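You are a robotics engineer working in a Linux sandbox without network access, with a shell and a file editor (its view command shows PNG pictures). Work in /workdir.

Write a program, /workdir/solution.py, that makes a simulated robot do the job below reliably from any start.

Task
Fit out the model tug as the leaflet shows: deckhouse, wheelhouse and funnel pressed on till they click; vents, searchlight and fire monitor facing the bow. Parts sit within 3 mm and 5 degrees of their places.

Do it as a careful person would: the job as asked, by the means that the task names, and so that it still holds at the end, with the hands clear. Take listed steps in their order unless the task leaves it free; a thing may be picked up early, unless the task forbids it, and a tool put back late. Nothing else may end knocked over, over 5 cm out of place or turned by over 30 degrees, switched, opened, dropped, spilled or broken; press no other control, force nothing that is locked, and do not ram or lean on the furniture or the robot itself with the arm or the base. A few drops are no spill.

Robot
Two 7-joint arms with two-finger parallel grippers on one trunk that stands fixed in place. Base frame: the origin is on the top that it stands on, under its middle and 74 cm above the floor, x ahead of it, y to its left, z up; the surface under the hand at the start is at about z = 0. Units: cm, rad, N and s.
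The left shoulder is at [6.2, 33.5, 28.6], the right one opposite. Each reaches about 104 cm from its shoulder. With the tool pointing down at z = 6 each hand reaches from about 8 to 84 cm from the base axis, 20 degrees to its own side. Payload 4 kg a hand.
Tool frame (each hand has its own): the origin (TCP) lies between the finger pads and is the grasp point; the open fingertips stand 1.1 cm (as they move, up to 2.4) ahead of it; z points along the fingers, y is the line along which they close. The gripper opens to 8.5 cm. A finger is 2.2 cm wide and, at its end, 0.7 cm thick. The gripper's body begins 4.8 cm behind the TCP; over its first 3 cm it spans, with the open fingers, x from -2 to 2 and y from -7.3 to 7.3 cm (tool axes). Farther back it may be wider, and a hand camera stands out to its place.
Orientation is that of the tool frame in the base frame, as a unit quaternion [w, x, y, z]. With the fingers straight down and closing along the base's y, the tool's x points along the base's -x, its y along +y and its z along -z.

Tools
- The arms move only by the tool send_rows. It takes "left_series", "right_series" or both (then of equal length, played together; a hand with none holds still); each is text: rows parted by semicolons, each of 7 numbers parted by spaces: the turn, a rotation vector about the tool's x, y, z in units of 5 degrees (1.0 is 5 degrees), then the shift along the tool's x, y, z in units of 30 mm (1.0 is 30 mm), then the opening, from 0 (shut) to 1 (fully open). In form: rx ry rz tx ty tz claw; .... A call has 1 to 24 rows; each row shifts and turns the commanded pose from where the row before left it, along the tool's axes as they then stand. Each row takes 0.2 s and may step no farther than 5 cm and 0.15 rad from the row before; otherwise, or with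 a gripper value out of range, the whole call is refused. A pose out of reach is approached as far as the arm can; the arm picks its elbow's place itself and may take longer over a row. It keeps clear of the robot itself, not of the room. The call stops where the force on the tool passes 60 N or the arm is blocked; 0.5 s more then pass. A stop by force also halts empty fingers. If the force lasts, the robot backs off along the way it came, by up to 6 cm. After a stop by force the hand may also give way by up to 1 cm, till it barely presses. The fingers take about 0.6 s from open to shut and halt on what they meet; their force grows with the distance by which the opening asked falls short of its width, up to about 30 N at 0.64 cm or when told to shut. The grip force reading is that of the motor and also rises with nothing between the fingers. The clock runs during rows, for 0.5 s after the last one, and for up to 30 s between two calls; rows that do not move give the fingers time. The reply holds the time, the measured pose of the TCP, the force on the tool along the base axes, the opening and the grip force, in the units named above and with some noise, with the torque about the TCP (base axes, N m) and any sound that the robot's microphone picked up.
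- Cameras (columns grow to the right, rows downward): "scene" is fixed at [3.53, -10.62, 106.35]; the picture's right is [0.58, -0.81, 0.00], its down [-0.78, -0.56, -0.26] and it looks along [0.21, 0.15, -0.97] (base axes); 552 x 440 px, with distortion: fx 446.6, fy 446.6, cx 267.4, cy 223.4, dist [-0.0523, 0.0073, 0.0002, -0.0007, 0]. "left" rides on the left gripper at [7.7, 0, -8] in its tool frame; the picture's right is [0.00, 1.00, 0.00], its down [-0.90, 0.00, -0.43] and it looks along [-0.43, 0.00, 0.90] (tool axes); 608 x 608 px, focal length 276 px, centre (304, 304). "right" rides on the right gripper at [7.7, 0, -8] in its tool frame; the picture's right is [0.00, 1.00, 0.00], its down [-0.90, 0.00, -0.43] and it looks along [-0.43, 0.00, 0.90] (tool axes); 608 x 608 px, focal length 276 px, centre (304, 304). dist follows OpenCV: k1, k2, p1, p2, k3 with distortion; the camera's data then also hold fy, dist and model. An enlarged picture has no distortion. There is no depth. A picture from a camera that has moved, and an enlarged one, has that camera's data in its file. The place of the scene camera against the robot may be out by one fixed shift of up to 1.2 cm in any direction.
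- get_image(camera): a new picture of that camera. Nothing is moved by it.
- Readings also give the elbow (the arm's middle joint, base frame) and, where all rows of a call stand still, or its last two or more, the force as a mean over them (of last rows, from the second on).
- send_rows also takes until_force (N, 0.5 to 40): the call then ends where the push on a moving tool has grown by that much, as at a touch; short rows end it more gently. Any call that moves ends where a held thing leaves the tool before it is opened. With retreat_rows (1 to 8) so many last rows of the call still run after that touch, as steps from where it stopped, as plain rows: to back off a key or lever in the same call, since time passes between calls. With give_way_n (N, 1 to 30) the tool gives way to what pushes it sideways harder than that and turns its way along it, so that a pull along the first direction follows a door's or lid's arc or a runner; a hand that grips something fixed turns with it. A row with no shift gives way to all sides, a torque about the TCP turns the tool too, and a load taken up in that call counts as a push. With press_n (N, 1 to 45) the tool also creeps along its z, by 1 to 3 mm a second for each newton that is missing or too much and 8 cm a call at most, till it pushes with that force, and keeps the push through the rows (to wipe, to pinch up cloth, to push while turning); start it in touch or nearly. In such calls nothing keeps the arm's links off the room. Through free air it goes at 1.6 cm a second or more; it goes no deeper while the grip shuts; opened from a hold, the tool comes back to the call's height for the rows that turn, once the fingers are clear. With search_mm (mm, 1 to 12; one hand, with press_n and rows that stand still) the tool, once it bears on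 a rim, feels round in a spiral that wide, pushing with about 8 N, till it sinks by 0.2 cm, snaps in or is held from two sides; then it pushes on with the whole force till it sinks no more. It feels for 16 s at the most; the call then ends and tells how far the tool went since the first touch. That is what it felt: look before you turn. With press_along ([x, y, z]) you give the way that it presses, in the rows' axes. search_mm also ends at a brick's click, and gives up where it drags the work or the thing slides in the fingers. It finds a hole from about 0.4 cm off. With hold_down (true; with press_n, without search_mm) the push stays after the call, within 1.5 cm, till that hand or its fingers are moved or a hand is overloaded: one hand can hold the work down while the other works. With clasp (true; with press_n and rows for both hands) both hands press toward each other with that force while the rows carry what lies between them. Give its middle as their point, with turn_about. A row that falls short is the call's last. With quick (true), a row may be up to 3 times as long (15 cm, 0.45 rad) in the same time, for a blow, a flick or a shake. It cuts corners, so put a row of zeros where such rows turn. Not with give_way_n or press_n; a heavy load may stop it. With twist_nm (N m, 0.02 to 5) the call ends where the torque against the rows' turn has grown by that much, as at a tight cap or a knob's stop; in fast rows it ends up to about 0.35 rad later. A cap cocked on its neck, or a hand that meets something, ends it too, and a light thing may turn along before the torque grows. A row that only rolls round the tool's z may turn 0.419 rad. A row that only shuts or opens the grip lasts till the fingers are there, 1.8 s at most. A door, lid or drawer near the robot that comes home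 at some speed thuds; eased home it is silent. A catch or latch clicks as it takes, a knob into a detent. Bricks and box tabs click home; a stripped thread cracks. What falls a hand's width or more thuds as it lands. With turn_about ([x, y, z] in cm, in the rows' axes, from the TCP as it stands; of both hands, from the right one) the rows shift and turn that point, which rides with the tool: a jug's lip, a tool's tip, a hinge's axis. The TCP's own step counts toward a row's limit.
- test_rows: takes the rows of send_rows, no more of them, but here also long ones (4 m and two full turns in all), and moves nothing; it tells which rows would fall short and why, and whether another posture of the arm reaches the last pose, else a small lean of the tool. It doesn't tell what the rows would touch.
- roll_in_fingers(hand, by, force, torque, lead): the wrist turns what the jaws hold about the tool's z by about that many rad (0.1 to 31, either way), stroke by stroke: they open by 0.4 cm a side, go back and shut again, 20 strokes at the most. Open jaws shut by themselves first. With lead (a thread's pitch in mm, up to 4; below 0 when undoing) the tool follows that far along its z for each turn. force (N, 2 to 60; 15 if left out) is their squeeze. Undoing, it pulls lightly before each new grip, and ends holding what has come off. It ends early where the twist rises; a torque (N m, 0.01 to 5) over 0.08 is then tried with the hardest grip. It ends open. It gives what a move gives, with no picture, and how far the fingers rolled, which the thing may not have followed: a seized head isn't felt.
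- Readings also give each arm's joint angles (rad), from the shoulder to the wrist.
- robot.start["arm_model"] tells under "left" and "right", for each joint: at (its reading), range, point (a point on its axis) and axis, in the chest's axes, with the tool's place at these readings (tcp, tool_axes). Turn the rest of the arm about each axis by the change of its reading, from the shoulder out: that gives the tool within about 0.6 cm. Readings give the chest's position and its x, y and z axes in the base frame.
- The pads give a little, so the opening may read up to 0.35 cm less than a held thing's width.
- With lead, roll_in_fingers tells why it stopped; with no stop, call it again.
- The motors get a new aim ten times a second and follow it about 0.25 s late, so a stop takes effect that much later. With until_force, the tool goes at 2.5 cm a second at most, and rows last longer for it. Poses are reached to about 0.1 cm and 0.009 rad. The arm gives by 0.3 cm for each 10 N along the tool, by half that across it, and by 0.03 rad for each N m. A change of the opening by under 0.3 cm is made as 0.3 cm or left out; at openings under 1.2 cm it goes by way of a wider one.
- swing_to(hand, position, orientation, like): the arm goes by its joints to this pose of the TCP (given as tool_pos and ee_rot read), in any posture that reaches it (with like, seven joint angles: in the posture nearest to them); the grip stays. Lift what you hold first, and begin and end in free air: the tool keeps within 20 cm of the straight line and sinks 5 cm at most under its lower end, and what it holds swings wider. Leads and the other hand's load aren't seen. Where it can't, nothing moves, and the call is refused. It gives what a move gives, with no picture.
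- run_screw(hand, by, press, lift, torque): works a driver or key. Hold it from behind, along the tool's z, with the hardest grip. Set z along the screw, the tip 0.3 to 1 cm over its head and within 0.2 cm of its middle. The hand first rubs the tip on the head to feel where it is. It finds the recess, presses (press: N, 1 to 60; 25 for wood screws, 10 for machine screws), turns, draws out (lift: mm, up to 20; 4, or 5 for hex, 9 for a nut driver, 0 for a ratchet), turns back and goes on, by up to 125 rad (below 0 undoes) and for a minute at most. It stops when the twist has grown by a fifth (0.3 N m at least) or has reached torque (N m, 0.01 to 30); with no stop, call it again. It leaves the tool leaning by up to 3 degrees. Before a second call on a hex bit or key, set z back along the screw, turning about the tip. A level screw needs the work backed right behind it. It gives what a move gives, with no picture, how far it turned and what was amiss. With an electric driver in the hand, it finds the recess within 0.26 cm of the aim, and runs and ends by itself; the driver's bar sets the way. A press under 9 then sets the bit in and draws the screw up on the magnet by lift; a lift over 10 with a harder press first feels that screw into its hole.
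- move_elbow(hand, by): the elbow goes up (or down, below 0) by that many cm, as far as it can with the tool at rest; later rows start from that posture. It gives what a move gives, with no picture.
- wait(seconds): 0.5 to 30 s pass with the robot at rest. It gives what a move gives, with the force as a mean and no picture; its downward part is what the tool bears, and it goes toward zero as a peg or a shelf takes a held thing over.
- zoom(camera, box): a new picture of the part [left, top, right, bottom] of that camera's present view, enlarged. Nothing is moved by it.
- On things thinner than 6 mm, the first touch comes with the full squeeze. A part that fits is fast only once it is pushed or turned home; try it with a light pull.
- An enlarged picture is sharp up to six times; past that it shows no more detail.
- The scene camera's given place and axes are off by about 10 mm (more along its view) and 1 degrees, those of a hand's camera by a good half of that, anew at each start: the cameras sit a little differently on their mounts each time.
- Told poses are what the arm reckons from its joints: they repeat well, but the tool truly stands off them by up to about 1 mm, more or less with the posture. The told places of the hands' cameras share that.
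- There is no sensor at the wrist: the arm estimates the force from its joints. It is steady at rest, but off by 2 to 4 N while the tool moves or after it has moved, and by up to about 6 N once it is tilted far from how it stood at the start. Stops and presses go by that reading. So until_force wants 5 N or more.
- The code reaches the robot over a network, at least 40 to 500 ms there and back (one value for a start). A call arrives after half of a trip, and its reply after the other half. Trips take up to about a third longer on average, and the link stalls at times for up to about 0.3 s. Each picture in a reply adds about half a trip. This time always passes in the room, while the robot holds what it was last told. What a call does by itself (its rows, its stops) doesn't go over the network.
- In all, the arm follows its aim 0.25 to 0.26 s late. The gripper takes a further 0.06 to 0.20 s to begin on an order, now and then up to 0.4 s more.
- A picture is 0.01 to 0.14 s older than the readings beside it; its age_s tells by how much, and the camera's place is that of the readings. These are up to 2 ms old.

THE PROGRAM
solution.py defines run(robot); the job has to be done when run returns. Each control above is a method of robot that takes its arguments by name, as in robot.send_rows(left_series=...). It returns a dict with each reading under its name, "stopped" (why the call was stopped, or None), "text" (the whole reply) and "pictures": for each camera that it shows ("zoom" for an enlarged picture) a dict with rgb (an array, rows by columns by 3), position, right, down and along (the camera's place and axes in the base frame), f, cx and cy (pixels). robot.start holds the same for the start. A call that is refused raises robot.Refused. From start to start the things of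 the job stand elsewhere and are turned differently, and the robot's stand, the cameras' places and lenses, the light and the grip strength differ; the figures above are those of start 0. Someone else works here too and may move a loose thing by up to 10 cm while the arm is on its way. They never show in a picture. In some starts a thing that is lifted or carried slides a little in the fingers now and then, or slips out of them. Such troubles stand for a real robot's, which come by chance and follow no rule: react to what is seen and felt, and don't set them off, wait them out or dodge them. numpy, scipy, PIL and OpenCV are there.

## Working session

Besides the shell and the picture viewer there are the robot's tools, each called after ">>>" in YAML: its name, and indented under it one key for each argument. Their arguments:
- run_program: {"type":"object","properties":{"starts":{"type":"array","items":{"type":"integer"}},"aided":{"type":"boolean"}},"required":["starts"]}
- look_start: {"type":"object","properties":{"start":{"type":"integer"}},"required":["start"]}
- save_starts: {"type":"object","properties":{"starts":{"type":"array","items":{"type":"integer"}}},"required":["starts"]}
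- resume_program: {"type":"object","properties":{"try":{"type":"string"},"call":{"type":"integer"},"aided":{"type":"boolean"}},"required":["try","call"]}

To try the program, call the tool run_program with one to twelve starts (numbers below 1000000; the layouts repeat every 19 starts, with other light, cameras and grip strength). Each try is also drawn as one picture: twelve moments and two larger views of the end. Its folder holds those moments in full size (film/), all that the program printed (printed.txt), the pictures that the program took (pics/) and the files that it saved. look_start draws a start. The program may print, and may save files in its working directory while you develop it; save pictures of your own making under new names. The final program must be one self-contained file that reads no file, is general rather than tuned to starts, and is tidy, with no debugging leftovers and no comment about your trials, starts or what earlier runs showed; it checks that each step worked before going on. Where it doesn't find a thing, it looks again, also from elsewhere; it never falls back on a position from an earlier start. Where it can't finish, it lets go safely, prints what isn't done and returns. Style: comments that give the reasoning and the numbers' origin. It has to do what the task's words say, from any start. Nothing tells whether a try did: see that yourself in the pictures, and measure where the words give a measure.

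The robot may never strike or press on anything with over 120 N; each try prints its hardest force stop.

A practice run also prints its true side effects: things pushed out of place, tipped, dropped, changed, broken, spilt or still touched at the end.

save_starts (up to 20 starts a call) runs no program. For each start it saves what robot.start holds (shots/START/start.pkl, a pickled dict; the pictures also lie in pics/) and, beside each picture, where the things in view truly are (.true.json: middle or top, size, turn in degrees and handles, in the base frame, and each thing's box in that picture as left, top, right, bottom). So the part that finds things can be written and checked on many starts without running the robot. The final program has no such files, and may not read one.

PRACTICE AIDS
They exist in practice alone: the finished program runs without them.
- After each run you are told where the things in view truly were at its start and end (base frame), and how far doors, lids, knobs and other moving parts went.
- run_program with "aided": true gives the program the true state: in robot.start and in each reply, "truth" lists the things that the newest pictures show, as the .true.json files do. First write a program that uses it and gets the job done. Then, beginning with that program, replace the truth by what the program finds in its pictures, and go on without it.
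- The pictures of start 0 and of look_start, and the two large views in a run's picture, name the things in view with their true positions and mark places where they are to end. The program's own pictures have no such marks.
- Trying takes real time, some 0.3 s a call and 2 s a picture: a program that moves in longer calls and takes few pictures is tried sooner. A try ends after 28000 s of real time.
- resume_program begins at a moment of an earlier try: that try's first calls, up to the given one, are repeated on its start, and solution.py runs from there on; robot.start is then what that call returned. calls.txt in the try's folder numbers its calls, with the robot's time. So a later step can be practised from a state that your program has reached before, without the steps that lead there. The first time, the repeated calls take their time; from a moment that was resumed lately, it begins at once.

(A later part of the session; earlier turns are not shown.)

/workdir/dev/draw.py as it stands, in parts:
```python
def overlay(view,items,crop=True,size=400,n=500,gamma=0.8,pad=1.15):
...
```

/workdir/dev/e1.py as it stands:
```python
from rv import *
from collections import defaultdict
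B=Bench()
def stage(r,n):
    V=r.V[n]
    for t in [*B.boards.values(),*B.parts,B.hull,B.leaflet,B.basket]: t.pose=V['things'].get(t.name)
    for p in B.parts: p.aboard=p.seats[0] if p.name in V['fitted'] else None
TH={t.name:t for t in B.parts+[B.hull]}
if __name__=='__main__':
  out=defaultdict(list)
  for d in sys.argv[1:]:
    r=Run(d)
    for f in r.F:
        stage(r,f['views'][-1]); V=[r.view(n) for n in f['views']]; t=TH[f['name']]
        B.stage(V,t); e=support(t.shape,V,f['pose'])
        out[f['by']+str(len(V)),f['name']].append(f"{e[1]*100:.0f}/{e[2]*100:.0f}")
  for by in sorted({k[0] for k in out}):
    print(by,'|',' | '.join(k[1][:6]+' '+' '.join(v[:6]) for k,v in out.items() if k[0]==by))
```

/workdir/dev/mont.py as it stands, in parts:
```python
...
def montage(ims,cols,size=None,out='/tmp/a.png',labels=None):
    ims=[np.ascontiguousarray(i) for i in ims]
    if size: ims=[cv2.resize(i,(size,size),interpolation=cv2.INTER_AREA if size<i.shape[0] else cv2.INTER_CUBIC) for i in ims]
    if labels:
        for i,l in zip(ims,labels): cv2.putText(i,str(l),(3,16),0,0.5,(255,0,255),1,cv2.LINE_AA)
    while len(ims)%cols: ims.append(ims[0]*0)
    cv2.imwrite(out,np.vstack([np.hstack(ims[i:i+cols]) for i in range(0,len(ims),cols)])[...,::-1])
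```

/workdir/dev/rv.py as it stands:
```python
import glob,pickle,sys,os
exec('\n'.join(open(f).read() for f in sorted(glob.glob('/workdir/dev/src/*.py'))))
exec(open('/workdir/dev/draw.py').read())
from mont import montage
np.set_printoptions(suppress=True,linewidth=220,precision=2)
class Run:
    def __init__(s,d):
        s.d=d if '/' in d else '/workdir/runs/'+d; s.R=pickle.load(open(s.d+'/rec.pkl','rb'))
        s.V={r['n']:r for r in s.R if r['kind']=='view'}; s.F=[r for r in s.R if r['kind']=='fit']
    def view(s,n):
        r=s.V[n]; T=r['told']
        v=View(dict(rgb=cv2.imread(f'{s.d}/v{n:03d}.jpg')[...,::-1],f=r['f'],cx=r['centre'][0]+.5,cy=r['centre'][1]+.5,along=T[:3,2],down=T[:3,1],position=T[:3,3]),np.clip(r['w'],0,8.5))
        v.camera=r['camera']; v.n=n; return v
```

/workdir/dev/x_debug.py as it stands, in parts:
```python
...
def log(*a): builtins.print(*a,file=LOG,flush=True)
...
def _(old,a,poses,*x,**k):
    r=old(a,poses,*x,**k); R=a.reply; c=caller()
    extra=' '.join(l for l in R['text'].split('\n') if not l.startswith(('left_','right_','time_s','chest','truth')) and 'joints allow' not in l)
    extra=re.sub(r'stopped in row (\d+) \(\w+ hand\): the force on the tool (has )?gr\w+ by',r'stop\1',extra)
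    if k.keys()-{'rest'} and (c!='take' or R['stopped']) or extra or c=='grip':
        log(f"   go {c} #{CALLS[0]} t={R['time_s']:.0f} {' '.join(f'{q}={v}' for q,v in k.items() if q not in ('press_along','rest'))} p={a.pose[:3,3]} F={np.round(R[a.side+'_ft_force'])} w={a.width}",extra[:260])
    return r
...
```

>>> run_program:
  starts: [190,194,197]
  aided: true

```text
start 190: the program ran to its end; ended at 1197 s after 980 calls; force stops 0; side effects: none; picture: runs/014_start190/film.png
truly, at the start (base frame, cm): tug hull on its plinth middle [22.8, 0.5, 3.8], turned 6.0 degrees; wheelhouse roof middle [36.4, -39.3, 1.8], turned 180.0 degrees; brass searchlight middle [18.3, -19.1, 1.2], turned 98.0 degrees; red fire monitor middle [37.8, -20.0, 2.2], turned 83.0 degrees; yellow mast middle [31.9, -19.3, 5.0], turned 76.0 degrees; cowl vent middle [28.5, 36.7, 2.5], turned -46.0 degrees; cowl vent middle [18.9, 31.2, 2.5], turned -27.0 degrees; green anchor windlass middle [15.8, -24.0, 0.9], turned 14.0 degrees; blue towing winch middle [33.2, 12.4, 1.2], turned -101.0 degrees; orange lifeboat middle [39.6, 15.7, 1.5], turned 13.0 degrees; flagstaff middle [23.6, 21.1, 3.6], turned -90.0 degrees; white deckhouse middle [37.7, 27.9, 2.5], turned 77.0 degrees; brown wheelhouse middle [26.3, -36.3, 2.4], turned -136.0 degrees; yellow funnel middle [22.1, 25.6, 3.2], turned -102.0 degrees; tug leaflet middle [57.4, -6.0, 13.3], turned -92.0 degrees; deckhouse board middle [29.8, 27.0, 0.8], turned -90.0 degrees
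truly, at the end (base frame, cm): tug hull on its plinth middle [22.8, 0.5, 3.8], turned 6.0 degrees; wheelhouse roof middle [27.3, 1.0, 11.9], turned 5.0 degrees; brass searchlight middle [27.8, -0.2, 13.2], turned 7.0 degrees; red fire monitor middle [28.0, 2.3, 13.3], turned 5.0 degrees; yellow mast middle [24.2, 0.6, 13.6], turned -174.0 degrees; cowl vent middle [18.7, -1.3, 10.2], turned 6.0 degrees; cowl vent middle [18.4, 1.5, 10.2], turned 5.0 degrees; green anchor windlass middle [33.0, 1.6, 7.2], turned -174.0 degrees; blue towing winch middle [15.1, -0.3, 7.6], turned 6.0 degrees; orange lifeboat middle [11.7, -0.6, 7.3], turned 7.0 degrees; flagstaff middle [8.4, -1.0, 8.9], turned 7.0 degrees; white deckhouse middle [23.3, 0.6, 7.8], turned 6.0 degrees; brown wheelhouse middle [27.2, 1.0, 10.1], turned 5.0 degrees; yellow funnel middle [21.3, 0.4, 10.9], turned -86.0 degrees; blue t-shirt middle [30.9, 55.1, 3.9], its own corners (two of the hem, then the upper outer ends) [[22.8, 55.6, 0.6], [30.4, 57.4, 0.5], [32.5, 45.3, 0.5], [24.8, 62.4, 0.7]], the middle of its top edge [40.1, 49.9, 0.6], 17% lying open; wheelhouse board middle [29.8, -30.0, 0.8], turned -90.0 degrees
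The winch has slid in the fingers.
The tug is fitted out.
off: []
1666s real, elbow -49

start 194: the program ran to its end; ended at 1950 s after 2133 calls; force stops 0; side effects: none; picture: runs/014_start194/film.png
truly, at the start (base frame, cm): tug hull on its plinth middle [29.0, 3.7, 3.8], turned -119.0 degrees; wheelhouse roof middle [35.0, -22.7, 1.8], turned -92.0 degrees; brass searchlight middle [19.6, -23.9, 2.1], turned 11.0 degrees; red fire monitor middle [27.9, -30.5, 2.2], turned -141.0 degrees; yellow mast middle [38.2, -17.5, 5.9], turned -95.0 degrees; cowl vent middle [32.2, 22.4, 2.5], turned 9.0 degrees; cowl vent middle [17.9, 38.6, 1.6], turned 176.0 degrees; green anchor windlass middle [25.6, -24.4, 1.9], turned -101.0 degrees; blue towing winch middle [21.8, 38.6, 2.3], turned -166.0 degrees; orange lifeboat middle [28.8, 34.5, 2.0], turned -173.0 degrees; flagstaff middle [23.6, 26.1, 3.6], turned -90.0 degrees; white deckhouse middle [39.6, 37.2, 2.5], turned -123.0 degrees; brown wheelhouse middle [26.4, -35.6, 2.4], turned -101.0 degrees; yellow funnel middle [15.6, 26.9, 1.3], turned 74.0 degrees; tug leaflet middle [55.5, -1.0, 13.3], turned -92.0 degrees; deckhouse board middle [29.8, 32.0, 0.8], turned -90.0 degrees
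truly, at the end (base frame, cm): tug hull on its plinth middle [29.0, 3.7, 3.8], turned -119.0 degrees; wheelhouse roof middle [35.0, -22.7, 1.8], turned -92.0 degrees; brass searchlight middle [19.6, -23.9, 2.1], turned 11.0 degrees; red fire monitor middle [27.9, -30.5, 2.2], turned -141.0 degrees; yellow mast middle [36.1, -10.9, 5.0], turned -150.0 degrees; cowl vent middle [32.3, 6.9, 10.2], turned -118.0 degrees; cowl vent middle [29.8, 8.2, 10.2], turned -118.0 degrees; green anchor windlass middle [24.1, -5.2, 7.2], turned -118.0 degrees; blue towing winch middle [32.7, 10.6, 7.6], turned 61.0 degrees; orange lifeboat middle [34.4, 13.6, 7.3], turned -119.0 degrees; flagstaff middle [35.9, 16.4, 8.9], turned -119.0 degrees; white deckhouse middle [28.7, 3.3, 7.8], turned -119.0 degrees; brown wheelhouse middle [26.4, -35.6, 2.4], turned -101.0 degrees; yellow funnel middle [15.6, 26.8, 1.3], turned 74.0 degrees; deckhouse board middle [29.8, 32.0, 0.8], turned -90.0 degrees; wheelhouse board middle [30.2, -26.4, 0.8], turned -90.0 degrees
Setback: the fingers did not get hold of the winch.
Stopped: too many tries.
Not fitted: funnel, wheelhouse, roof, fire monitor, searchlight, mast.
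off: ['funnel [-12.1 -22.9  -9.6] y0 t90', 'wheelhouse [31.3 16.8 -7.7] y18 t0', 'roof [ 15.9  18.  -10.1] y27 t0', 'fire monitor [ 25.3  14.4 -11.1] y-22 t0', 'searchlight [ 24.1   6.4 -11.1] y130 t0', 'mast [ 8.  13.3 -8.6] y-31 t0']
2901s real, elbow -40

start 197: the program ran to its end; ended at 1715 s after 1093 calls; force stops 0; side effects: none; picture: runs/014_start197/film.png
truly, at the start (base frame, cm): tug hull on its plinth middle [28.0, 4.5, 3.8], turned -173.0 degrees; wheelhouse roof middle [42.7, -33.5, 1.8], turned 69.0 degrees; brass searchlight middle [48.0, -15.1, 0.6], turned -123.0 degrees; red fire monitor middle [31.3, -31.3, 2.2], turned 1.0 degrees; yellow mast middle [33.8, -21.7, 5.9], turned 89.0 degrees; cowl vent middle [35.6, 25.2, 2.5], turned 136.0 degrees; cowl vent middle [31.2, 23.2, 2.5], turned -90.0 degrees; green anchor windlass middle [25.4, -25.0, 1.9], turned -113.0 degrees; blue towing winch middle [43.4, 40.2, 2.3], turned 120.0 degrees; orange lifeboat middle [23.8, 37.0, 2.0], turned 144.0 degrees; flagstaff middle [27.5, 25.2, 3.6], turned -92.0 degrees; white deckhouse middle [40.9, 30.8, 2.5], turned -92.0 degrees; brown wheelhouse middle [40.9, -18.5, 2.4], turned -147.0 degrees; yellow funnel middle [23.1, 28.4, 3.2], turned -160.0 degrees; tug leaflet middle [59.8, 10.4, 13.3], turned -88.0 degrees; deckhouse board middle [33.9, 30.9, 0.8], turned -92.0 degrees
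truly, at the end (base frame, cm): tug hull on its plinth middle [28.0, 4.5, 3.8], turned -173.0 degrees; wheelhouse roof middle [23.6, 4.0, 11.9], turned -173.0 degrees; brass searchlight middle [23.1, 5.1, 13.2], turned -173.0 degrees; red fire monitor middle [22.9, 2.7, 13.3], turned -173.0 degrees; yellow mast middle [26.7, 4.3, 13.6], turned -173.0 degrees; cowl vent middle [32.2, 6.5, 10.2], turned -172.0 degrees; cowl vent middle [32.5, 3.7, 10.2], turned -173.0 degrees; green anchor windlass middle [17.9, 3.3, 7.2], turned 7.0 degrees; blue towing winch middle [35.8, 5.5, 7.6], turned -173.0 degrees; orange lifeboat middle [39.1, 6.0, 7.3], turned 7.0 degrees; flagstaff middle [42.4, 6.4, 8.9], turned -173.0 degrees; white deckhouse middle [27.5, 4.5, 7.8], turned -173.0 degrees; brown wheelhouse middle [23.7, 4.0, 10.1], turned -173.0 degrees; yellow funnel middle [29.5, 4.7, 10.9], turned -150.0 degrees; deckhouse board middle [33.9, 30.9, 0.8], turned -92.0 degrees; wheelhouse board middle [34.8, -25.0, 0.8], turned -90.0 degrees
The deckhouse has slid in the fingers.
Setback: the port vent slipped out of the fingers.
Setback: the port vent slipped out of the fingers.
The port vent has slid in the fingers.
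The port vent has slid in the fingers.
The port vent has slid in the fingers.
The mast does not sit right.
The tug is fitted out.
off: []
2169s real, elbow -52
```

View /workdir/runs/014_start190/film.png

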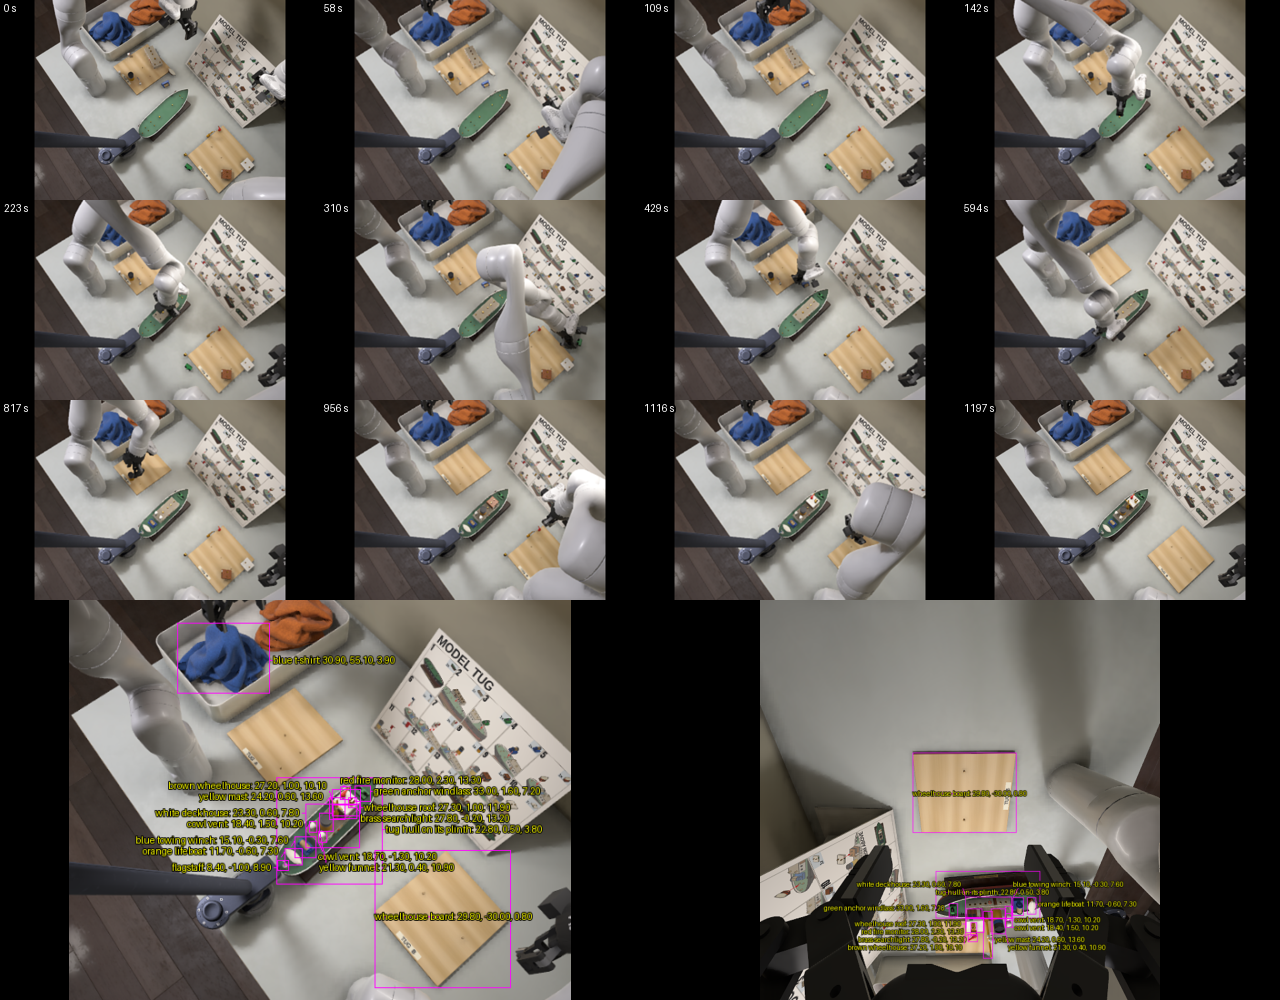

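```bash
cd /workdir/runs; rm -rf 014*/pics; grep -v "elbow" 014_start197/log.txt | cut -c1-200 > /tmp/l.txt; grep -n "PLAN" /tmp/l.txt | cut -c1-60; sed -n '/PLAN deckhouse/,/PLAN windlass/p' /tmp/l.txt;  sed -n '/PLAN port vent/,/PLAN starboard/p' /tmp/l.txt
```

```text
23:PLAN  deckhouse left 3s at 293s #116 final=True w=4.80 y=
42:PLAN  windlass right 2s at 386s #166 final=True w=1.96 y=
61:PLAN  winch left 3s at 492s #219 final=True w=3.58 y=[0. 
79:PLAN  lifeboat left 3s at 576s #265 final=True w=5.00 y=[
98:PLAN  flagstaff left 4s at 652s #316 final=True w=1.08 y=
116:PLAN  port vent left 2s at 723s #365 final=True w=1.31 y
127:PLAN aside port vent left 5s at 788s #413 final=False w=
128:PLAN  port vent left 6s at 788s #413 final=False w=1.42 
137:PLAN  port vent left 3s at 836s #447 final=False w=1.25 
146:PLAN aside port vent left 4s at 897s #492 final=False w=
147:PLAN  port vent left 5s at 897s #492 final=False w=1.15 
158:PLAN  port vent left 4s at 951s #528 final=False w=1.41 
168:PLAN  port vent left 1s at 1008s #564 final=True w=1.31 
189:PLAN  starboard vent left 2s at 1097s #613 final=True w=
206:PLAN  funnel left 3s at 1180s #660 final=True w=2.74 y=[
225:PLAN  wheelhouse right 3s at 1306s #714 final=True w=3.8
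245:PLAN  roof right 3s at 1448s #763 final=True w=4.45 y=[0
262:PLAN  fire monitor right 3s at 1569s #809 final=True w=1
281:PLAN aside searchlight right 5s at 1697s #860 final=Fals
282:PLAN  searchlight right 6s at 1697s #860 final=False w=1
292:PLAN  searchlight right 4s at 1767s #895 final=False w=1
301:PLAN  searchlight right 3s at 1838s #933 final=True w=1.
319:PLAN  mast right 2s at 1939s #985 final=True w=0.72 y=[-
338:PLAN  mast left 1s at 2035s #1029 final=True w=0.72 y=[-
```

```bash
sed -n '23,41p;116,188p;319,372p' /tmp/l.txt | sed 's/  */ /g; s/stopped in row/row/; s/(left hand)//; s/(right hand)//' | cut -c1-170
```

```text
PLAN deckhouse left 3s at 293s #116 final=True w=4.80 y=[0. 1. 0.] tip=[0. 0. 0.8] lean 0->0 spare 1.5 take=[40.91 30.74 3.88] leave=[27.54 4.43 9.12]
 take deckhouse v[18] 45:92/95/100 c=[40.9 30.75 2.53] t0 y-92 TRUE d=[-0. 0. -0.] t0 y-92
 go grip #126 t=258 p=[40.93 30.74 3.87] F=[ 2. -0. 1.] w=4.79 
 grip v19 85 92 [-0.02 0. -0. ] [-0. -0. 0.] t0 y-92 TRUE d=[ 0. -0. 0.] t0 y-92
!! The deckhouse has slid in the fingers.
 grip v20 65 89 91 91 32 91 63 30 43 [ 0.08 -0. 0.18] [-0.1 0.9 -0.1] t1 y-172 TRUE d=[-0.1 0. -0.2] t0 y-172
 ship True hull74 [0.04 0.05] 0.0
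 grip v21 91 90 [-0. 0. -0.] [-0. 0. -0.] t0 y-173 TRUE d=[-0.1 -0. -0.2] t1 y-173
 ship True hull61 [-0.03 -0.01] 0.01
 go thread #136 t=276 until_force=6 p=[27.55 4.45 9.68] F=[ 1. -2. 1.] w=4.79 row 7 : the force on the tool changed by as much as was asked; the commanded pose now lies o
 go press_down #137 t=278 press_n=10 p=[27.54 4.44 9.63] F=[-0. 0. 7.] w=4.79 
 thread True [ 0.04 -0.02 0.34]
 go press_down #138 t=281 press_n=30 p=[27.54 4.46 9.5 ] F=[-2. 5. 29.] w=4.79 heard: snap
 go grip #139 t=283 p=[27.54 4.47 9.5 ] F=[ 0. -0. 0.] w=5.44 
 ship True hull71 deck75 [-0.01 -0.02] 0.01
 inspect deckhouse v[22, 23] 44:88/95/100 c=[27.55 4.43 7.88] t1 y-173 TRUE d=[-0. 0.1 -0.1] t0 y-173
 SEATED deckhouse [ 0.01 -0.02 0.11] [-0.8 0.2 -0. ]
 others whee78/61 roof80/97 fire61/94 mast68/85
 found windlass v[24, 26] 13:73/85/100 low 0.95 c=[ 25.4 -25.03 1.98] t1 y67 TRUE d=[-0. 0. -0.1] t0 y-113
PLAN port vent left 2s at 723s #365 final=True w=1.31 y=[1. 0. 0.] tip=[0.06 0. 1.4 ] lean 0->0 spare 1.5 take=[31.27 23.15 4.7 ] leave=[32.49 3.66 12.4 ]
 take port vent v[68] 5:93/84/100 c=[31.25 23.15 2.5 ] t0 y-90 TRUE d=[-0. 0. 0.] t0 y-90
 trim 4 calls, left [ 0.03 -0.04 0.03] 0.0082
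 go grip #377 t=642 p=[31.26 23.1 4.67] F=[ 0. -0. 2.] w=1.22 
 grip v69 77 86 [-0.07 -0.07 0. ] [-0. -0. -0.] t0 y-90 TRUE d=[0. 0. 0.] t1 y-89
 go follow #381 t=648 p=[33.4 10.56 17.41] F=[ 1. 1. -1.] w=0.0 heard: thud row 14 : the held thing left the tool; the commanded pose is now the measured one
!! Setback: the port vent slipped out of the fingers.
 ** MOVED #382 cowl vent [25.2, 13.5, 1.4] y-55 t134 -> [23.1, 14.4, 0.6] y-144 t89
 found port vent v[70, 71] 2:49/95/100 low -0.01 c=[23.04 14.47 0.64] t88 y-142 TRUE d=[ 0.1 -0.1 -0. ] t89 y-144
 others star66/85 funn71/73 hull67/80
 found port vent v[72, 74] 4:74/86/100 low 0.03 c=[23.07 14.42 0.68] t88 y-144 TRUE d=[ 0. -0. -0.1] t89 y-144
PLAN aside port vent left 5s at 788s #413 final=False w=1.42 y=[0.98 0.19 0. ] tip=[0.02 0.51 2.66] lean 0->0 spare 1.5 take=[23.65 13.51 2.58] leave=[30. 17.59 2.58]
PLAN port vent left 6s at 788s #413 final=False w=1.42 y=[0.98 0.19 0. ] tip=[0.02 0.51 2.66] lean 0->0 spare 1.5 take=[23.65 13.51 2.58] leave=[30. 17.59 2.58]
 take port vent v[76] 5:86/90/100 c=[23.04 14.45 0.65] t88 y-144 TRUE d=[ 0.1 -0.1 -0. ] t89 y-144
 go grip #422 t=697 p=[23.68 13.5 2.6 ] F=[-1. -2. 4.] w=1.37 
 grip v77 85 90 [-0.05 0.05 -0. ] [ 0. -0. 0.] t88 y-144 TRUE d=[ 0.1 -0. 0. ] t90 y-143
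 grip v78 85 87 [ 0.01 0. -0. ] [ 0. -0. 0.] t88 y-109 TRUE d=[0.1 0.1 0. ] t89 y-108
 go set_down #428 t=708 until_force=5 p=[30.22 17.63 2.63] F=[ 1. -1. 3.] w=1.33 row 13 : the force on the tool changed by as much as was asked; the commanded pose now li
 go grip #429 t=709 p=[30.21 17.62 2.63] F=[ 1. -1. 2.] w=2.99 
 others star57/90 funn74/73 hull74/85
 found port vent v[79, 81] 5:80/88/100 low -0.08 c=[29.15 18.05 0.6 ] t87 y-108 TRUE d=[0. 0.1 0. ] t89 y-108
PLAN port vent left 3s at 836s #447 final=False w=1.25 y=[1. 0. 0.] tip=[ 0.08 -0.68 1.27] lean 49->39 spare 1.5 take=[30.64 17.95 2.9 ] leave=[43.07 19.91 3.13]
 take port vent v[83] 4:83/86/100 c=[29.33 18. 0.67] t87 y-109 TRUE d=[-0.1 0.1 -0.1] t89 y-108
 trim 4 calls, left [ 0.07 -0.02 -0.01] 0.0017
 go grip #460 t=749 p=[30.87 17.9 2.89] F=[ 2. -1. 2.] w=1.22 
 go go_to #461 t=751 p=[30.86 17.95 6.44] F=[ 2. -1. -1.] w=0.0 row 5 : the held thing left the tool; the commanded pose is now the measured one
!! Setback: the port vent slipped out of the fingers.
 found port vent v[84, 85] 3:65/81/100 low 0.00 c=[28.04 17.9 0.63] t89 y1 TRUE d=[ 0.1 0. -0. ] t89 y1
 others star62/91 funn63/71 hull61/86
 found port vent v[86, 88] 5:83/82/100 low 0.07 c=[28.06 17.87 0.72] t90 y1 TRUE d=[ 0. 0. -0.1] t89 y1
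PLAN aside port vent left 4s at 897s #492 final=False w=1.15 y=[-0.99 0.16 0. ] tip=[-0.08 -0.47 0.5 ] lean 0->0 spare 1.5 take=[27.97 18.97 2.56] leave=[27.9 18.13 2.56]
PLAN port vent left 5s at 897s #492 final=False w=1.15 y=[-0.99 0.16 0. ] tip=[-0.08 -0.47 0.5 ] lean 0->0 spare 1.5 take=[27.97 18.97 2.56] leave=[27.9 18.13 2.56]
 take port vent v[90] 4:86/89/100 c=[28.08 17.92 0.64] t90 y1 TRUE d=[ 0. -0. -0.] t89 y1
 go grip #502 t=800 p=[28.05 19.05 2.52] F=[ 1. -2. 2.] w=1.12 
!! The port vent has slid in the fingers.
 grip v91 40 41 42 42 42 56 45 42 43 [-0.49 0.03 0.59] [ 0.1 -2.3 1.3] t93 y-0 TRUE d=[ 0.1 -0.5 0.7] t90 y2
 grip v92 60 67 [0. 0.02 0. ] [-0. -0. 0.] t91 y80 TRUE d=[0.5 0. 0.7] t88 y83
 go set_down #509 t=813 until_force=5 p=[28.23 18.13 2.67] F=[ 0. -2. 2.] w=1.12 
 ** MOVED #510 cowl vent [29.5, 18.0, 0.9] y84 t88 -> [29.4, 18.1, 0.6] y82 t89
 go grip #510 t=815 p=[28.23 18.12 2.68] F=[ 0. -2. 2.] w=2.74 
 others star56/90 funn66/73 hull71/85
 found port vent v[93, 95] 4:77/90/100 low 0.06 c=[29.41 18.12 0.71] t88 y82 TRUE d=[-0. -0. -0.1] t89 y82
PLAN port vent left 4s at 951s #528 final=False w=1.41 y=[-0.98 0.18 0. ] tip=[0.17 0.28 1.77] lean 48->40 spare 1.5 take=[31.33 17.91 2.56] leave=[42.56 31.25 4.49]
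 take port vent v[97] 4:89/87/100 c=[29.5 18.11 0.65] t88 y83 TRUE d=[-0.1 -0. -0.1] t89 y82
 go grip #540 t=853 p=[31.48 17.92 2.65] F=[ 2. -2. 4.] w=1.3 
!! The port vent has slid in the fingers.
 grip v98 75 94 94 94 89 91 51 88 79 [-0.15 -0.07 0.08] [-0.8 -1.9 4.7] t90 y80 TRUE d=[ 0. 0.1 -0. ] t90 y80
 grip v99 86 82 [0.05 0. 0. ] [-0. -0. -0.] t0 y-150 TRUE d=[ 0. 0. -0.] t1 y-153
 go set_down #549 t=873 until_force=5 p=[42.72 31.09 4.59] F=[ 1. -2. 3.] w=1.3 row 13 : the force on the tool changed by as much as was asked; the commanded pose now lie
 go grip #550 t=875 p=[42.72 31.19 4.6 ] F=[ 1. -3. 2.] w=3.02 
 others star58/71
 found port vent v[100, 102] 5:84/87/100 low 0.96 c=[42.02 33.04 2.56] t1 y-154 TRUE d=[-0. 0.1 -0.1] t0 y-153
PLAN port vent left 1s at 1008s #564 final=True w=1.31 y=[1. 0. 0.] tip=[0.06 0. 1.4 ] lean 0->0 spare 1.5 take=[42.02 33.05 4.7 ] leave=[32.49 3.66 12.4 ]
 take port vent v[104] 5:90/84/100 c=[42. 33.08 2.5 ] t0 y-154 TRUE d=[0. 0. 0.] t0 y-153
 go grip #572 t=906 p=[42.05 33.09 4.73] F=[ 2. -2. 2.] w=1.22 
 grip v105 81 82 [ 0. -0.02 -0. ] [-0. -0. -0.] t0 y-153 TRUE d=[-0. -0.1 0. ] t0 y-153
!! The port vent has slid in the fingers.
 grip v106 64 85 85 85 84 63 66 48 85 [-0.35 -0.01 0.29] [-0.6 -3.9 -0.5] t4 y-172 TRUE d=[-0. -0.2 0.2] t2 y-172
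 ship True hull65 deck80 winc73 [0.06 0.05] 0.07
 grip v107 79 85 [ 0.01 -0. 0. ] [-0. -0. -0.] t0 y-172 TRUE d=[ 0. -0.2 0.2] t2 y-172
 ship True deck69 winc64 [-0. 0.01] -0.03
 trim 4 calls, left [ 0.03 -0.01 0.06] 0.0034
 go thread #586 t=931 until_force=6 p=[32.52 3.52 13.36] F=[-0. -1. 2.] w=1.22 row 8 : the force on the tool changed by as much as was asked; the commanded pose now lies 
 go press_down #587 t=933 press_n=10 p=[32.54 3.5 13.35] F=[-2. 1. 10.] w=1.22 
 go press_down #588 t=938 press_n=10 search_mm=3 p=[32.45 3.84 12.55] F=[-0. -2. 2.] w=1.22 the left tool went since the first touch: [-0.11, 0.34, -0.78] row 2 : it sank
 thread True [-0.05 0.32 -0.19]
 ** MOVED #589 cowl vent [32.5, 3.8, 10.2] y-173 t3 -> [32.5, 3.7, 10.2] y-173 t0
 go grip #589 t=940 p=[32.45 3.85 12.54] F=[ 0. -2. 1.] w=1.94 
 ship True deck86 winc69 port80 [-0.02 -0.04] -0.21
 inspect port vent v[108, 109] 6:86/97/100 c=[32.53 3.67 10.25] t0 y-173 TRUE d=[-0. 0. -0.1] t0 y-173
 SEATED port vent [ 0.01 -0. 0.05] [-0. -0.1 -0.5]
 others funn67/82
 found starboard vent v[110, 112] 5:82/84/100 low 1.01 c=[35.58 25.21 2.61] t1 y135 TRUE d=[ 0. -0. -0.1] t0 y136
PLAN mast right 2s at 1939s #985 final=True w=0.72 y=[-1. -0. 0.] tip=[0. 0. 5.] lean 0->0 spare 1.5 take=[ 33.81 -21.72 8.29] leave=[26.6 4.3 16.01]
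 take mast v[188] 11:86/88/100 c=[ 33.79 -21.72 5.91] t0 y89 TRUE d=[ 0. 0. -0.] t0 y89
 go grip #992 t=1547 p=[ 33.79 -21.68 8.28] F=[ 0. -2. -0.] w=0.5 
 grip v189 70 70 [0. 0.02 0. ] [-0. -0. -0.] t0 y89 TRUE d=[-0. 0.1 -0. ] t1 y88
 grip v190 67 69 [ 0.01 -0. -0. ] [ 0. 0. -0.] t0 y-173 TRUE d=[-0. -0. -0.] t0 y-178
 ship True hull66 deck63 wind48 winc56 port63 star73 funn73 whee46 roof30 [0.09 0.05] 0.3
 grip v191 68 72 [-0. -0. -0.] [ 0. 0. -0.] t0 y-173 TRUE d=[-0. 0. -0.] t0 y-177
 ship True deck63 winc42 port77 star80 funn69 whee80 roof31 fire46 sear44 [0.02 0.01] 0.17
 trim 4 calls, left [ 0.05 0.01 -0.03] 0.0041
 go thread #1005 t=1573 until_force=6 p=[26.7 4.32 16.01] F=[-1. -0. 0.] w=0.5 row 11 : the force on the tool changed by as much as was asked; the commanded pose now lies
 go press_down #1006 t=1575 press_n=10 p=[26.72 4.35 16.01] F=[-2. -2. 10.] w=0.5 
 thread True [0.02 0. 0.01]
 go grip #1007 t=1577 p=[26.71 4.35 16.01] F=[-1. -0. -0.] w=1.3 
 ship True deck79 port33 funn54 roof67 fire67 sear64 mast51 [-0.09 -0.02] -0.05
 inspect mast v[192, 193] 11:81/89/94 c=[26.72 4.38 13.65] t0 y-177 TRUE d=[-0. 0. -0.1] t0 y-177
 SEATED mast [0.1 0.04 0.03] [ 0.1 -0. -4.3]
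!! The mast does not sit right.
 others hull67/75
 found mast v[194, 196] 10:76/88/94 low 8.62 c=[26.69 4.36 13.63] t0 y3 TRUE d=[ 0. 0. -0.] t0 y-177
PLAN mast left 1s at 2035s #1029 final=True w=0.72 y=[-1. -0. 0.] tip=[0. 0. 5.] lean 0->0 spare 1.5 take=[26.69 4.37 15.99] leave=[26.62 4.34 16.01]
 take mast v[198] 11:86/82/100 c=[26.66 4.4 13.61] t0 y3 TRUE d=[ 0. 0. -0.] t0 y-177
 go grip #1037 t=1629 p=[26.68 4.38 16.02] F=[-0. -3. 2.] w=0.5 
 grip v199 67 71 [-0. -0. -0.] [0. 0. 0.] t0 y3 TRUE d=[-0. -0. 0.] t0 y-177
 grip v200 62 65 [-0. 0. -0.] [-0. 0. -0.] t0 y7 TRUE d=[0. 0. 0.] t1 y-173
 ship True hull70 deck64 wind53 winc55 port75 star69 funn64 whee42 roof38 [0.03 0.02] 0.16
 grip v201 58 66 [-0.01 -0. -0. ] [0. 0. 0.] t0 y7 TRUE d=[ 0. -0. 0.] t1 y-173
 ship True deck67 port75 star78 funn57 whee61 roof40 fire44 sear27 [ 0.03 -0. ] -0.07
 go thread #1046 t=1646 until_force=6 p=[26.72 4.3 16.04] F=[-0. 0. 0.] w=0.5 row 12 : the force on the tool changed by as much as was asked; the commanded pose now lies 
 go press_down #1047 t=1648 press_n=10 p=[26.74 4.24 16.02] F=[-1. 2. 9.] w=0.5 
 thread True [ 0.05 -0.09 -0.02]
 go grip #1048 t=1650 p=[26.73 4.25 16.02] F=[ 0. -0. -0.] w=1.3 
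 ship True deck59 wind37 star43 funn54 roof57 fire56 sear63 mast71 [-0.07 -0. ] 0.11
 inspect mast v[202, 203] 11:81/88/95 c=[26.66 4.33 13.68] t0 y7 TRUE d=[ 0. -0. -0.1] t0 y-173
 SEATED mast [ 0.04 -0.02 0.05] [-0.1 0. -0.3]
 ship True hull63 winc55 life93 flag86 [-0. -0.04] -0.14
 inspect flagstaff v[204, 205] 7:89/90/100 c=[42.39 6.34 8.98] t0 y-173 TRUE d=[ 0. 0.1 -0.1] t0 y-173
 SEATED flagstaff [ 0.02 -0. 0.01] [-0.1 -0.2 -0.5]
 ship True deck86 winc67 port77 star75 funn43 [ 0.06 -0.02] 0.02
 inspect port vent v[206, 207] 6:86/96/100 c=[32.56 3.67 10.29] t0 y-173 TRUE d=[-0.1 0. -0.1] t0 y-173
 SEATED port vent [0.01 0.01 0.07] [ 0.1 0. -0.6]
 ship True deck88 winc66 port80 star80 funn41 [-0.04 0.01] 0.18
 inspect starboard vent v[208, 209] 5:81/93/100 c=[32.18 6.43 10.23] t0 y-174 TRUE d=[ 0. 0.1 -0. ] t0 y-172
 SEATED starboard vent [ 0.02 -0.01 0.02] [-0.2 -0.1 -1.4]
 ship True deck76 wind63 whee72 roof78 fire84 sear80 mast64 [-0.06 0.05] -0.17
 inspect fire monitor v[210, 211] 5:85/87/100 c=[22.89 2.68 13.34] t1 y-174 TRUE d=[ 0. 0. -0.] t0 y-173
 SEATED fire monitor [-0. -0. 0.06] [ 0.4 0.5 -0.8]
 ship True wind65 roof66 fire73 sear71 mast75 [ 0. -0.02] -0.13
 inspect searchlight v[212, 213] 5:81/83/94 c=[23.13 5.07 13.34] t1 y-172 TRUE d=[-0. 0. -0.1] t0 y-173
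 SEATED searchlight [ 0. -0.04 0.09] [0.1 0.9 0.8]
 go grip #1086 t=1704 p=[29.97 9.37 22.03] F=[-1. -3. 1.] w=8.5 
!! The tug is fitted out.
FINAL deckhouse [ 0.1 -0.06 0.02] 0 0
FINAL windlass [ 0.07 -0.04 -0.01] 0 0
FINAL winch [ 0.04 -0.04 0. ] 0 0
```

```bash
cd /workdir/runs; cat > /workdir/dev/lg <<'EOF'
#!/bin/bash
grep -v "elbow" /workdir/runs/$1/log.txt | sed 's/  */ /g; s/\[ /[/g; s/ \]/]/g; s/stopped in row/row/; s/(left hand)//; s/(right hand)//; s/: the force on the tool changed.*/touch/; s/; the commanded pose.*//; s/-0\. /0 /g; s/-0\.\]/0]/g; s/\b0\. /0 /g' | cut -c1-${2:-175}
EOF
chmod +x /workdir/dev/lg; /workdir/dev/lg 014_start194 | grep -A7 "PLAN winch" | head -22;  /workdir/dev/lg 014_start194 | grep "PLAN\|MOVED" | sed -n '9,20p'; /workdir/dev/lg 014_start190 | grep -B4 -A5 "winch has slid"; /workdir/dev/lg 014_start190 | grep "thread [TF]\|SEATED\|MOVED" | tr '\n' ';'
cd /workdir/dev; cat > t3.py <<'EOF'
from e1 import *
ims=[];lab=[]
for a in sys.argv[1:]:
    d,ns=a.split(':'); r=Run(d)
    for n in map(int,ns.split(',')):
        f=[f for f in r.F if n in f['views'] and f['name']!='hull'][0]; t=TH[f['name']]; stage(r,n); v=r.view(n); B.stage([v],t)
        ims.append(overlay(v,[(t.shape,f['pose'])],size=380,n=250,pad=1.35)); lab.append(f'{n} {t.name}')
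montage(ims,min(4,len(ims)),labels=lab)
EOF
python3 t3.py 014_start197:69,90,91,98,105,106,20,190
```

```text
PLAN winch left 6s at 444s #229 final=False w=2.60 y=[0 1. 0.] tip=[0.24 0 2.55] lean 24->24 spare 0.9 take=[22.51 38.72 5.6] leave=[38.72 30. 5.58]
 take winch v[38] 5:60/81/100 c=[21.79 38.6 2.3] t0 y-165 TRUE d=[0 0 0.] t0 y-166
 trim 3 calls, left [-0.02 -0.03 0.06] 0.0053
 go grip #240 t=342 p=[22.47 38.78 5.67] F=[-2. -1. 2.] w=3.48 
 go grip #241 t=344 p=[22.47 38.78 5.67] F=[-2. -1. 2.] w=3.48 
 ** MOVED #242 blue towing winch [21.8, 38.6, 2.3] y-165 t0 -> [22.3, 38.7, 3.5] y-165 t0
!! Setback: the fingers did not get hold of the winch.
 ** MOVED #244 blue towing winch [22.3, 38.7, 3.5] y-165 t0 -> [22.5, 38.8, 2.3] y-168 t0
--
PLAN winch left 10s at 489s #258 final=False w=3.32 y=[0 1. 0.] tip=[0.96 0 1.91] lean 16->16 spare 0.5 take=[22.17 38.65 5.03] leave=[37.67 30. 5.01]
 take winch v[43] 6:57/91/100 c=[22.45 38.77 2.3] t0 y-168 TRUE d=[0.1 0 0.] t0 y-168
 go grip #266 t=370 p=[22.09 38.71 5.1] F=[0 0 0] w=3.48 
 grip v44 52 58 [-0.03 0 0] [0 0 0] t0 y-168 TRUE d=[0.1 0 -0.1] t0 y-168
 grip v45 51 54 [-0.01 0 0] [0 0 0] t0 y-180 TRUE d=[0 0 0] t0 y-180
 go set_down #272 t=379 until_force=5 p=[37.59 30.01 5.09] F=[1. -1. 1.] w=3.48 row 14 touch
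 go grip #273 t=380 p=[37.59 30.01 5.09] F=[1. -1. 1.] w=4.95 
 others life73/93 flag70/76 port60/63
--
PLAN winch left 2s at 527s #286 final=True w=3.58 y=[0 1. 0.] tip=[0 0 0.4] lean 0->0 spare 1.5 take=[37.98 30. 3.58] leave=[32.76 10.54 8.88]
 take winch v[50] 7:59/91/100 c=[37.93 30. 2.3] t0 y-180 TRUE d=[0 0 0.] t0 y-180
 go grip #294 t=400 p=[37.96 30.03 3.58] F=[0 -1. -1.] w=3.6 
 grip v51 55 60 [0 -0.01 0.] [0 0 0.] t0 y-180 TRUE d=[0.1 0 -0.1] t0 y-180
 ** MOVED #352 blue towing winch [32.7, 10.6, 7.6] y61 t0 -> [32.7, 10.5, 7.6] y61 t3
 ** MOVED #352 orange lifeboat [34.3, 13.5, 7.3] y-118 t8 -> [34.4, 13.6, 7.3] y-119 t0
 ** MOVED #353 blue towing winch [32.7, 10.5, 7.6] y61 t3 -> [32.7, 10.6, 7.6] y61 t0
PLAN flagstaff left 2s at 648s #375 final=True w=1.08 y=[0 -1. 0] tip=[-0.12 0 0.88] lean 24->24 spare 1.5 take=[23.64 24.51 3.97] leave=[35.22 15.07 9.27]
PLAN port vent left 2s at 707s #422 final=True w=1.31 y=[1. 0 0.] tip=[0.06 0 1.4] lean 0->0 spare 1.5 take=[32.16 22.37 4.7] leave=[32.35 6.83 12.4]
PLAN starboard vent left 4s at 769s #472 final=False w=1.48 y=[0 1. 0.] tip=[0.39 0 1.62] lean 24->24 spare 1.5 take=[18.58 38.46 3.81] leave=[34.64 26. 4.69]
PLAN starboard vent left 1s at 809s #509 final=True w=1.31 y=[1. 0 0.] tip=[0.06 0 1.4] lean 0->0 spare 1.5 take=[33.95 25.92 4.7] leave=[29.84 8.18 12.4]
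PLAN aside funnel left 51s at 917s #608 None
PLAN funnel left 52s at 917s #608 None
PLAN aside funnel right 54s at 977s #671 None
PLAN funnel right 57s at 977s #671 None
PLAN aside mast right 6s at 997s #688 final=False w=4.22 y=[0 -1. 0.] tip=[0.41 0 4.33] lean 0->0 spare 1.5 take=[38.32 -17.08 7.43] leave=[36.36 -10.79 6.53]
 found winch v[55, 57] 7:65/84/100 low 0.95 c=[34.04 25.85 2.11] t104 y-1 TRUE d=[0 0.1 0] t104 y0
PLAN winch left 3s at 629s #347 final=False w=3.58 y=[0 1. 0.] tip=[-0.11 0 0.98] lean 48->56 spare 1.5 take=[35.29 25.83 3.58] leave=[45. 23.22 2.31]
 take winch v[59] 5:66/72/100 c=[33.89 25.87 2.06] t104 y-2 TRUE d=[0.1 0 0.] t104 y0
 go grip #358 t=478 p=[35.15 25.78 3.64] F=[-1. 2. 1.] w=3.6 
!! The winch has slid in the fingers.
 grip v60 58 65 70 67 68 49 50 40 58 [0.12 0.06 -0.24] [0.5 -2. -0.1] t106 y-4 TRUE d=[-0.1 0 0] t105 y-5
 grip v61 69 69 [0 0 0.] [0 0 0.] t0 y-90 TRUE d=[-0.1 0.1 -0.1] t1 y-90
 go set_down #367 t=494 until_force=5 p=[44.95 23.19 2.15] F=[-1. 3. 2.] w=3.6 row 12 touch
 go grip #368 t=496 p=[44.95 23.19 2.15] F=[-1. 3. 1.] w=5.21 
 others life74/84
 thread True [0.05 0.01 0.18]; SEATED deckhouse [0.01 -0.04 0.15] [-0.4 -0.1 0.1]; ** MOVED #237 green anchor windlass [34.1, -29.0, 2.2] y149 t20 -> [34.3, -29.1, 1.9] y150 t0; thread True [0.01 -0.01 0.02]; SEATED windlass [0.02 0.01 0.05] [0 -0.3 -0.1]; thread True [0 -0.06 -0.02]; SEATED winch [0.01 -0.01 0.11] [1.6 -1.2 -0.7]; thread True [-0.02 0.03 -0.01]; ** MOVED #455 blue towing winch [15.1, -0.2, 7.6] y6 t0 -> [15.1, -0.2, 7.6] y6 t3; ** MOVED #456 blue towing winch [15.1, -0.2, 7.6] y6 t3 -> [15.1, -0.3, 7.6] y6 t0; SEATED lifeboat [0.01 0 0.05] [0 0.3 0.3]; thread True [0.02 0.03 -0.02]; SEATED flagstaff [0.03 -0.01 0.02] [-0.1 -0.3 0.7]; thread True [0.04 -0.01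 0.01]; SEATED port vent [0 -0.02 0.07] [0.3 -0.1 -0.2]; thread True [-0.04 0 0.01]; SEATED starboard vent [0 -0.02 0.06] [0.5 0 1.3]; thread True [-0.28 0.12 0.15]; SEATED funnel [-0.01 -0.01 0.17] [-0.4 -0.2 0.5]; thread True [-0.05 -0.01 0.12]; SEATED wheelhouse [0 0.01 0.07] [0.2 -0.1 -0.7]; thread True [0.04 -0.02 0.01]; SEATED roof [0.08 0.03 0.12] [0.2 0 -0.6]; thread True [0.06 0.05 -0.01]; SEATED fire monitor [0.04 0.03 0.09] [-0.2 -0.3 -0.8]; thread True [0.03 0.01 0]; SEATED searchlight [-0.01 -0.03 0.05] [0 -0.8 1.4]; thread True [0.01 0.03 -0.02]; SEATED mast [0.01 0.01 0.08] [0 -0.1 0.]; SEATED flagstaff [0.03 0.02 0] [0.2 -0.3 0.5]; SEATED port vent [0 0.01 0.04] [-0.3 -0.1 -1.2]; SEATED starboard vent [0.01 -0.01 0.01] [-0.9 -0.2 -0.2]; SEATED fire monitor [0.03 0.03 0.06] [-0.3 -0.4 -0.6]; SEATED searchlight [-0.01 -0.03 0.05] [0.1 -0.8 1.7];
```

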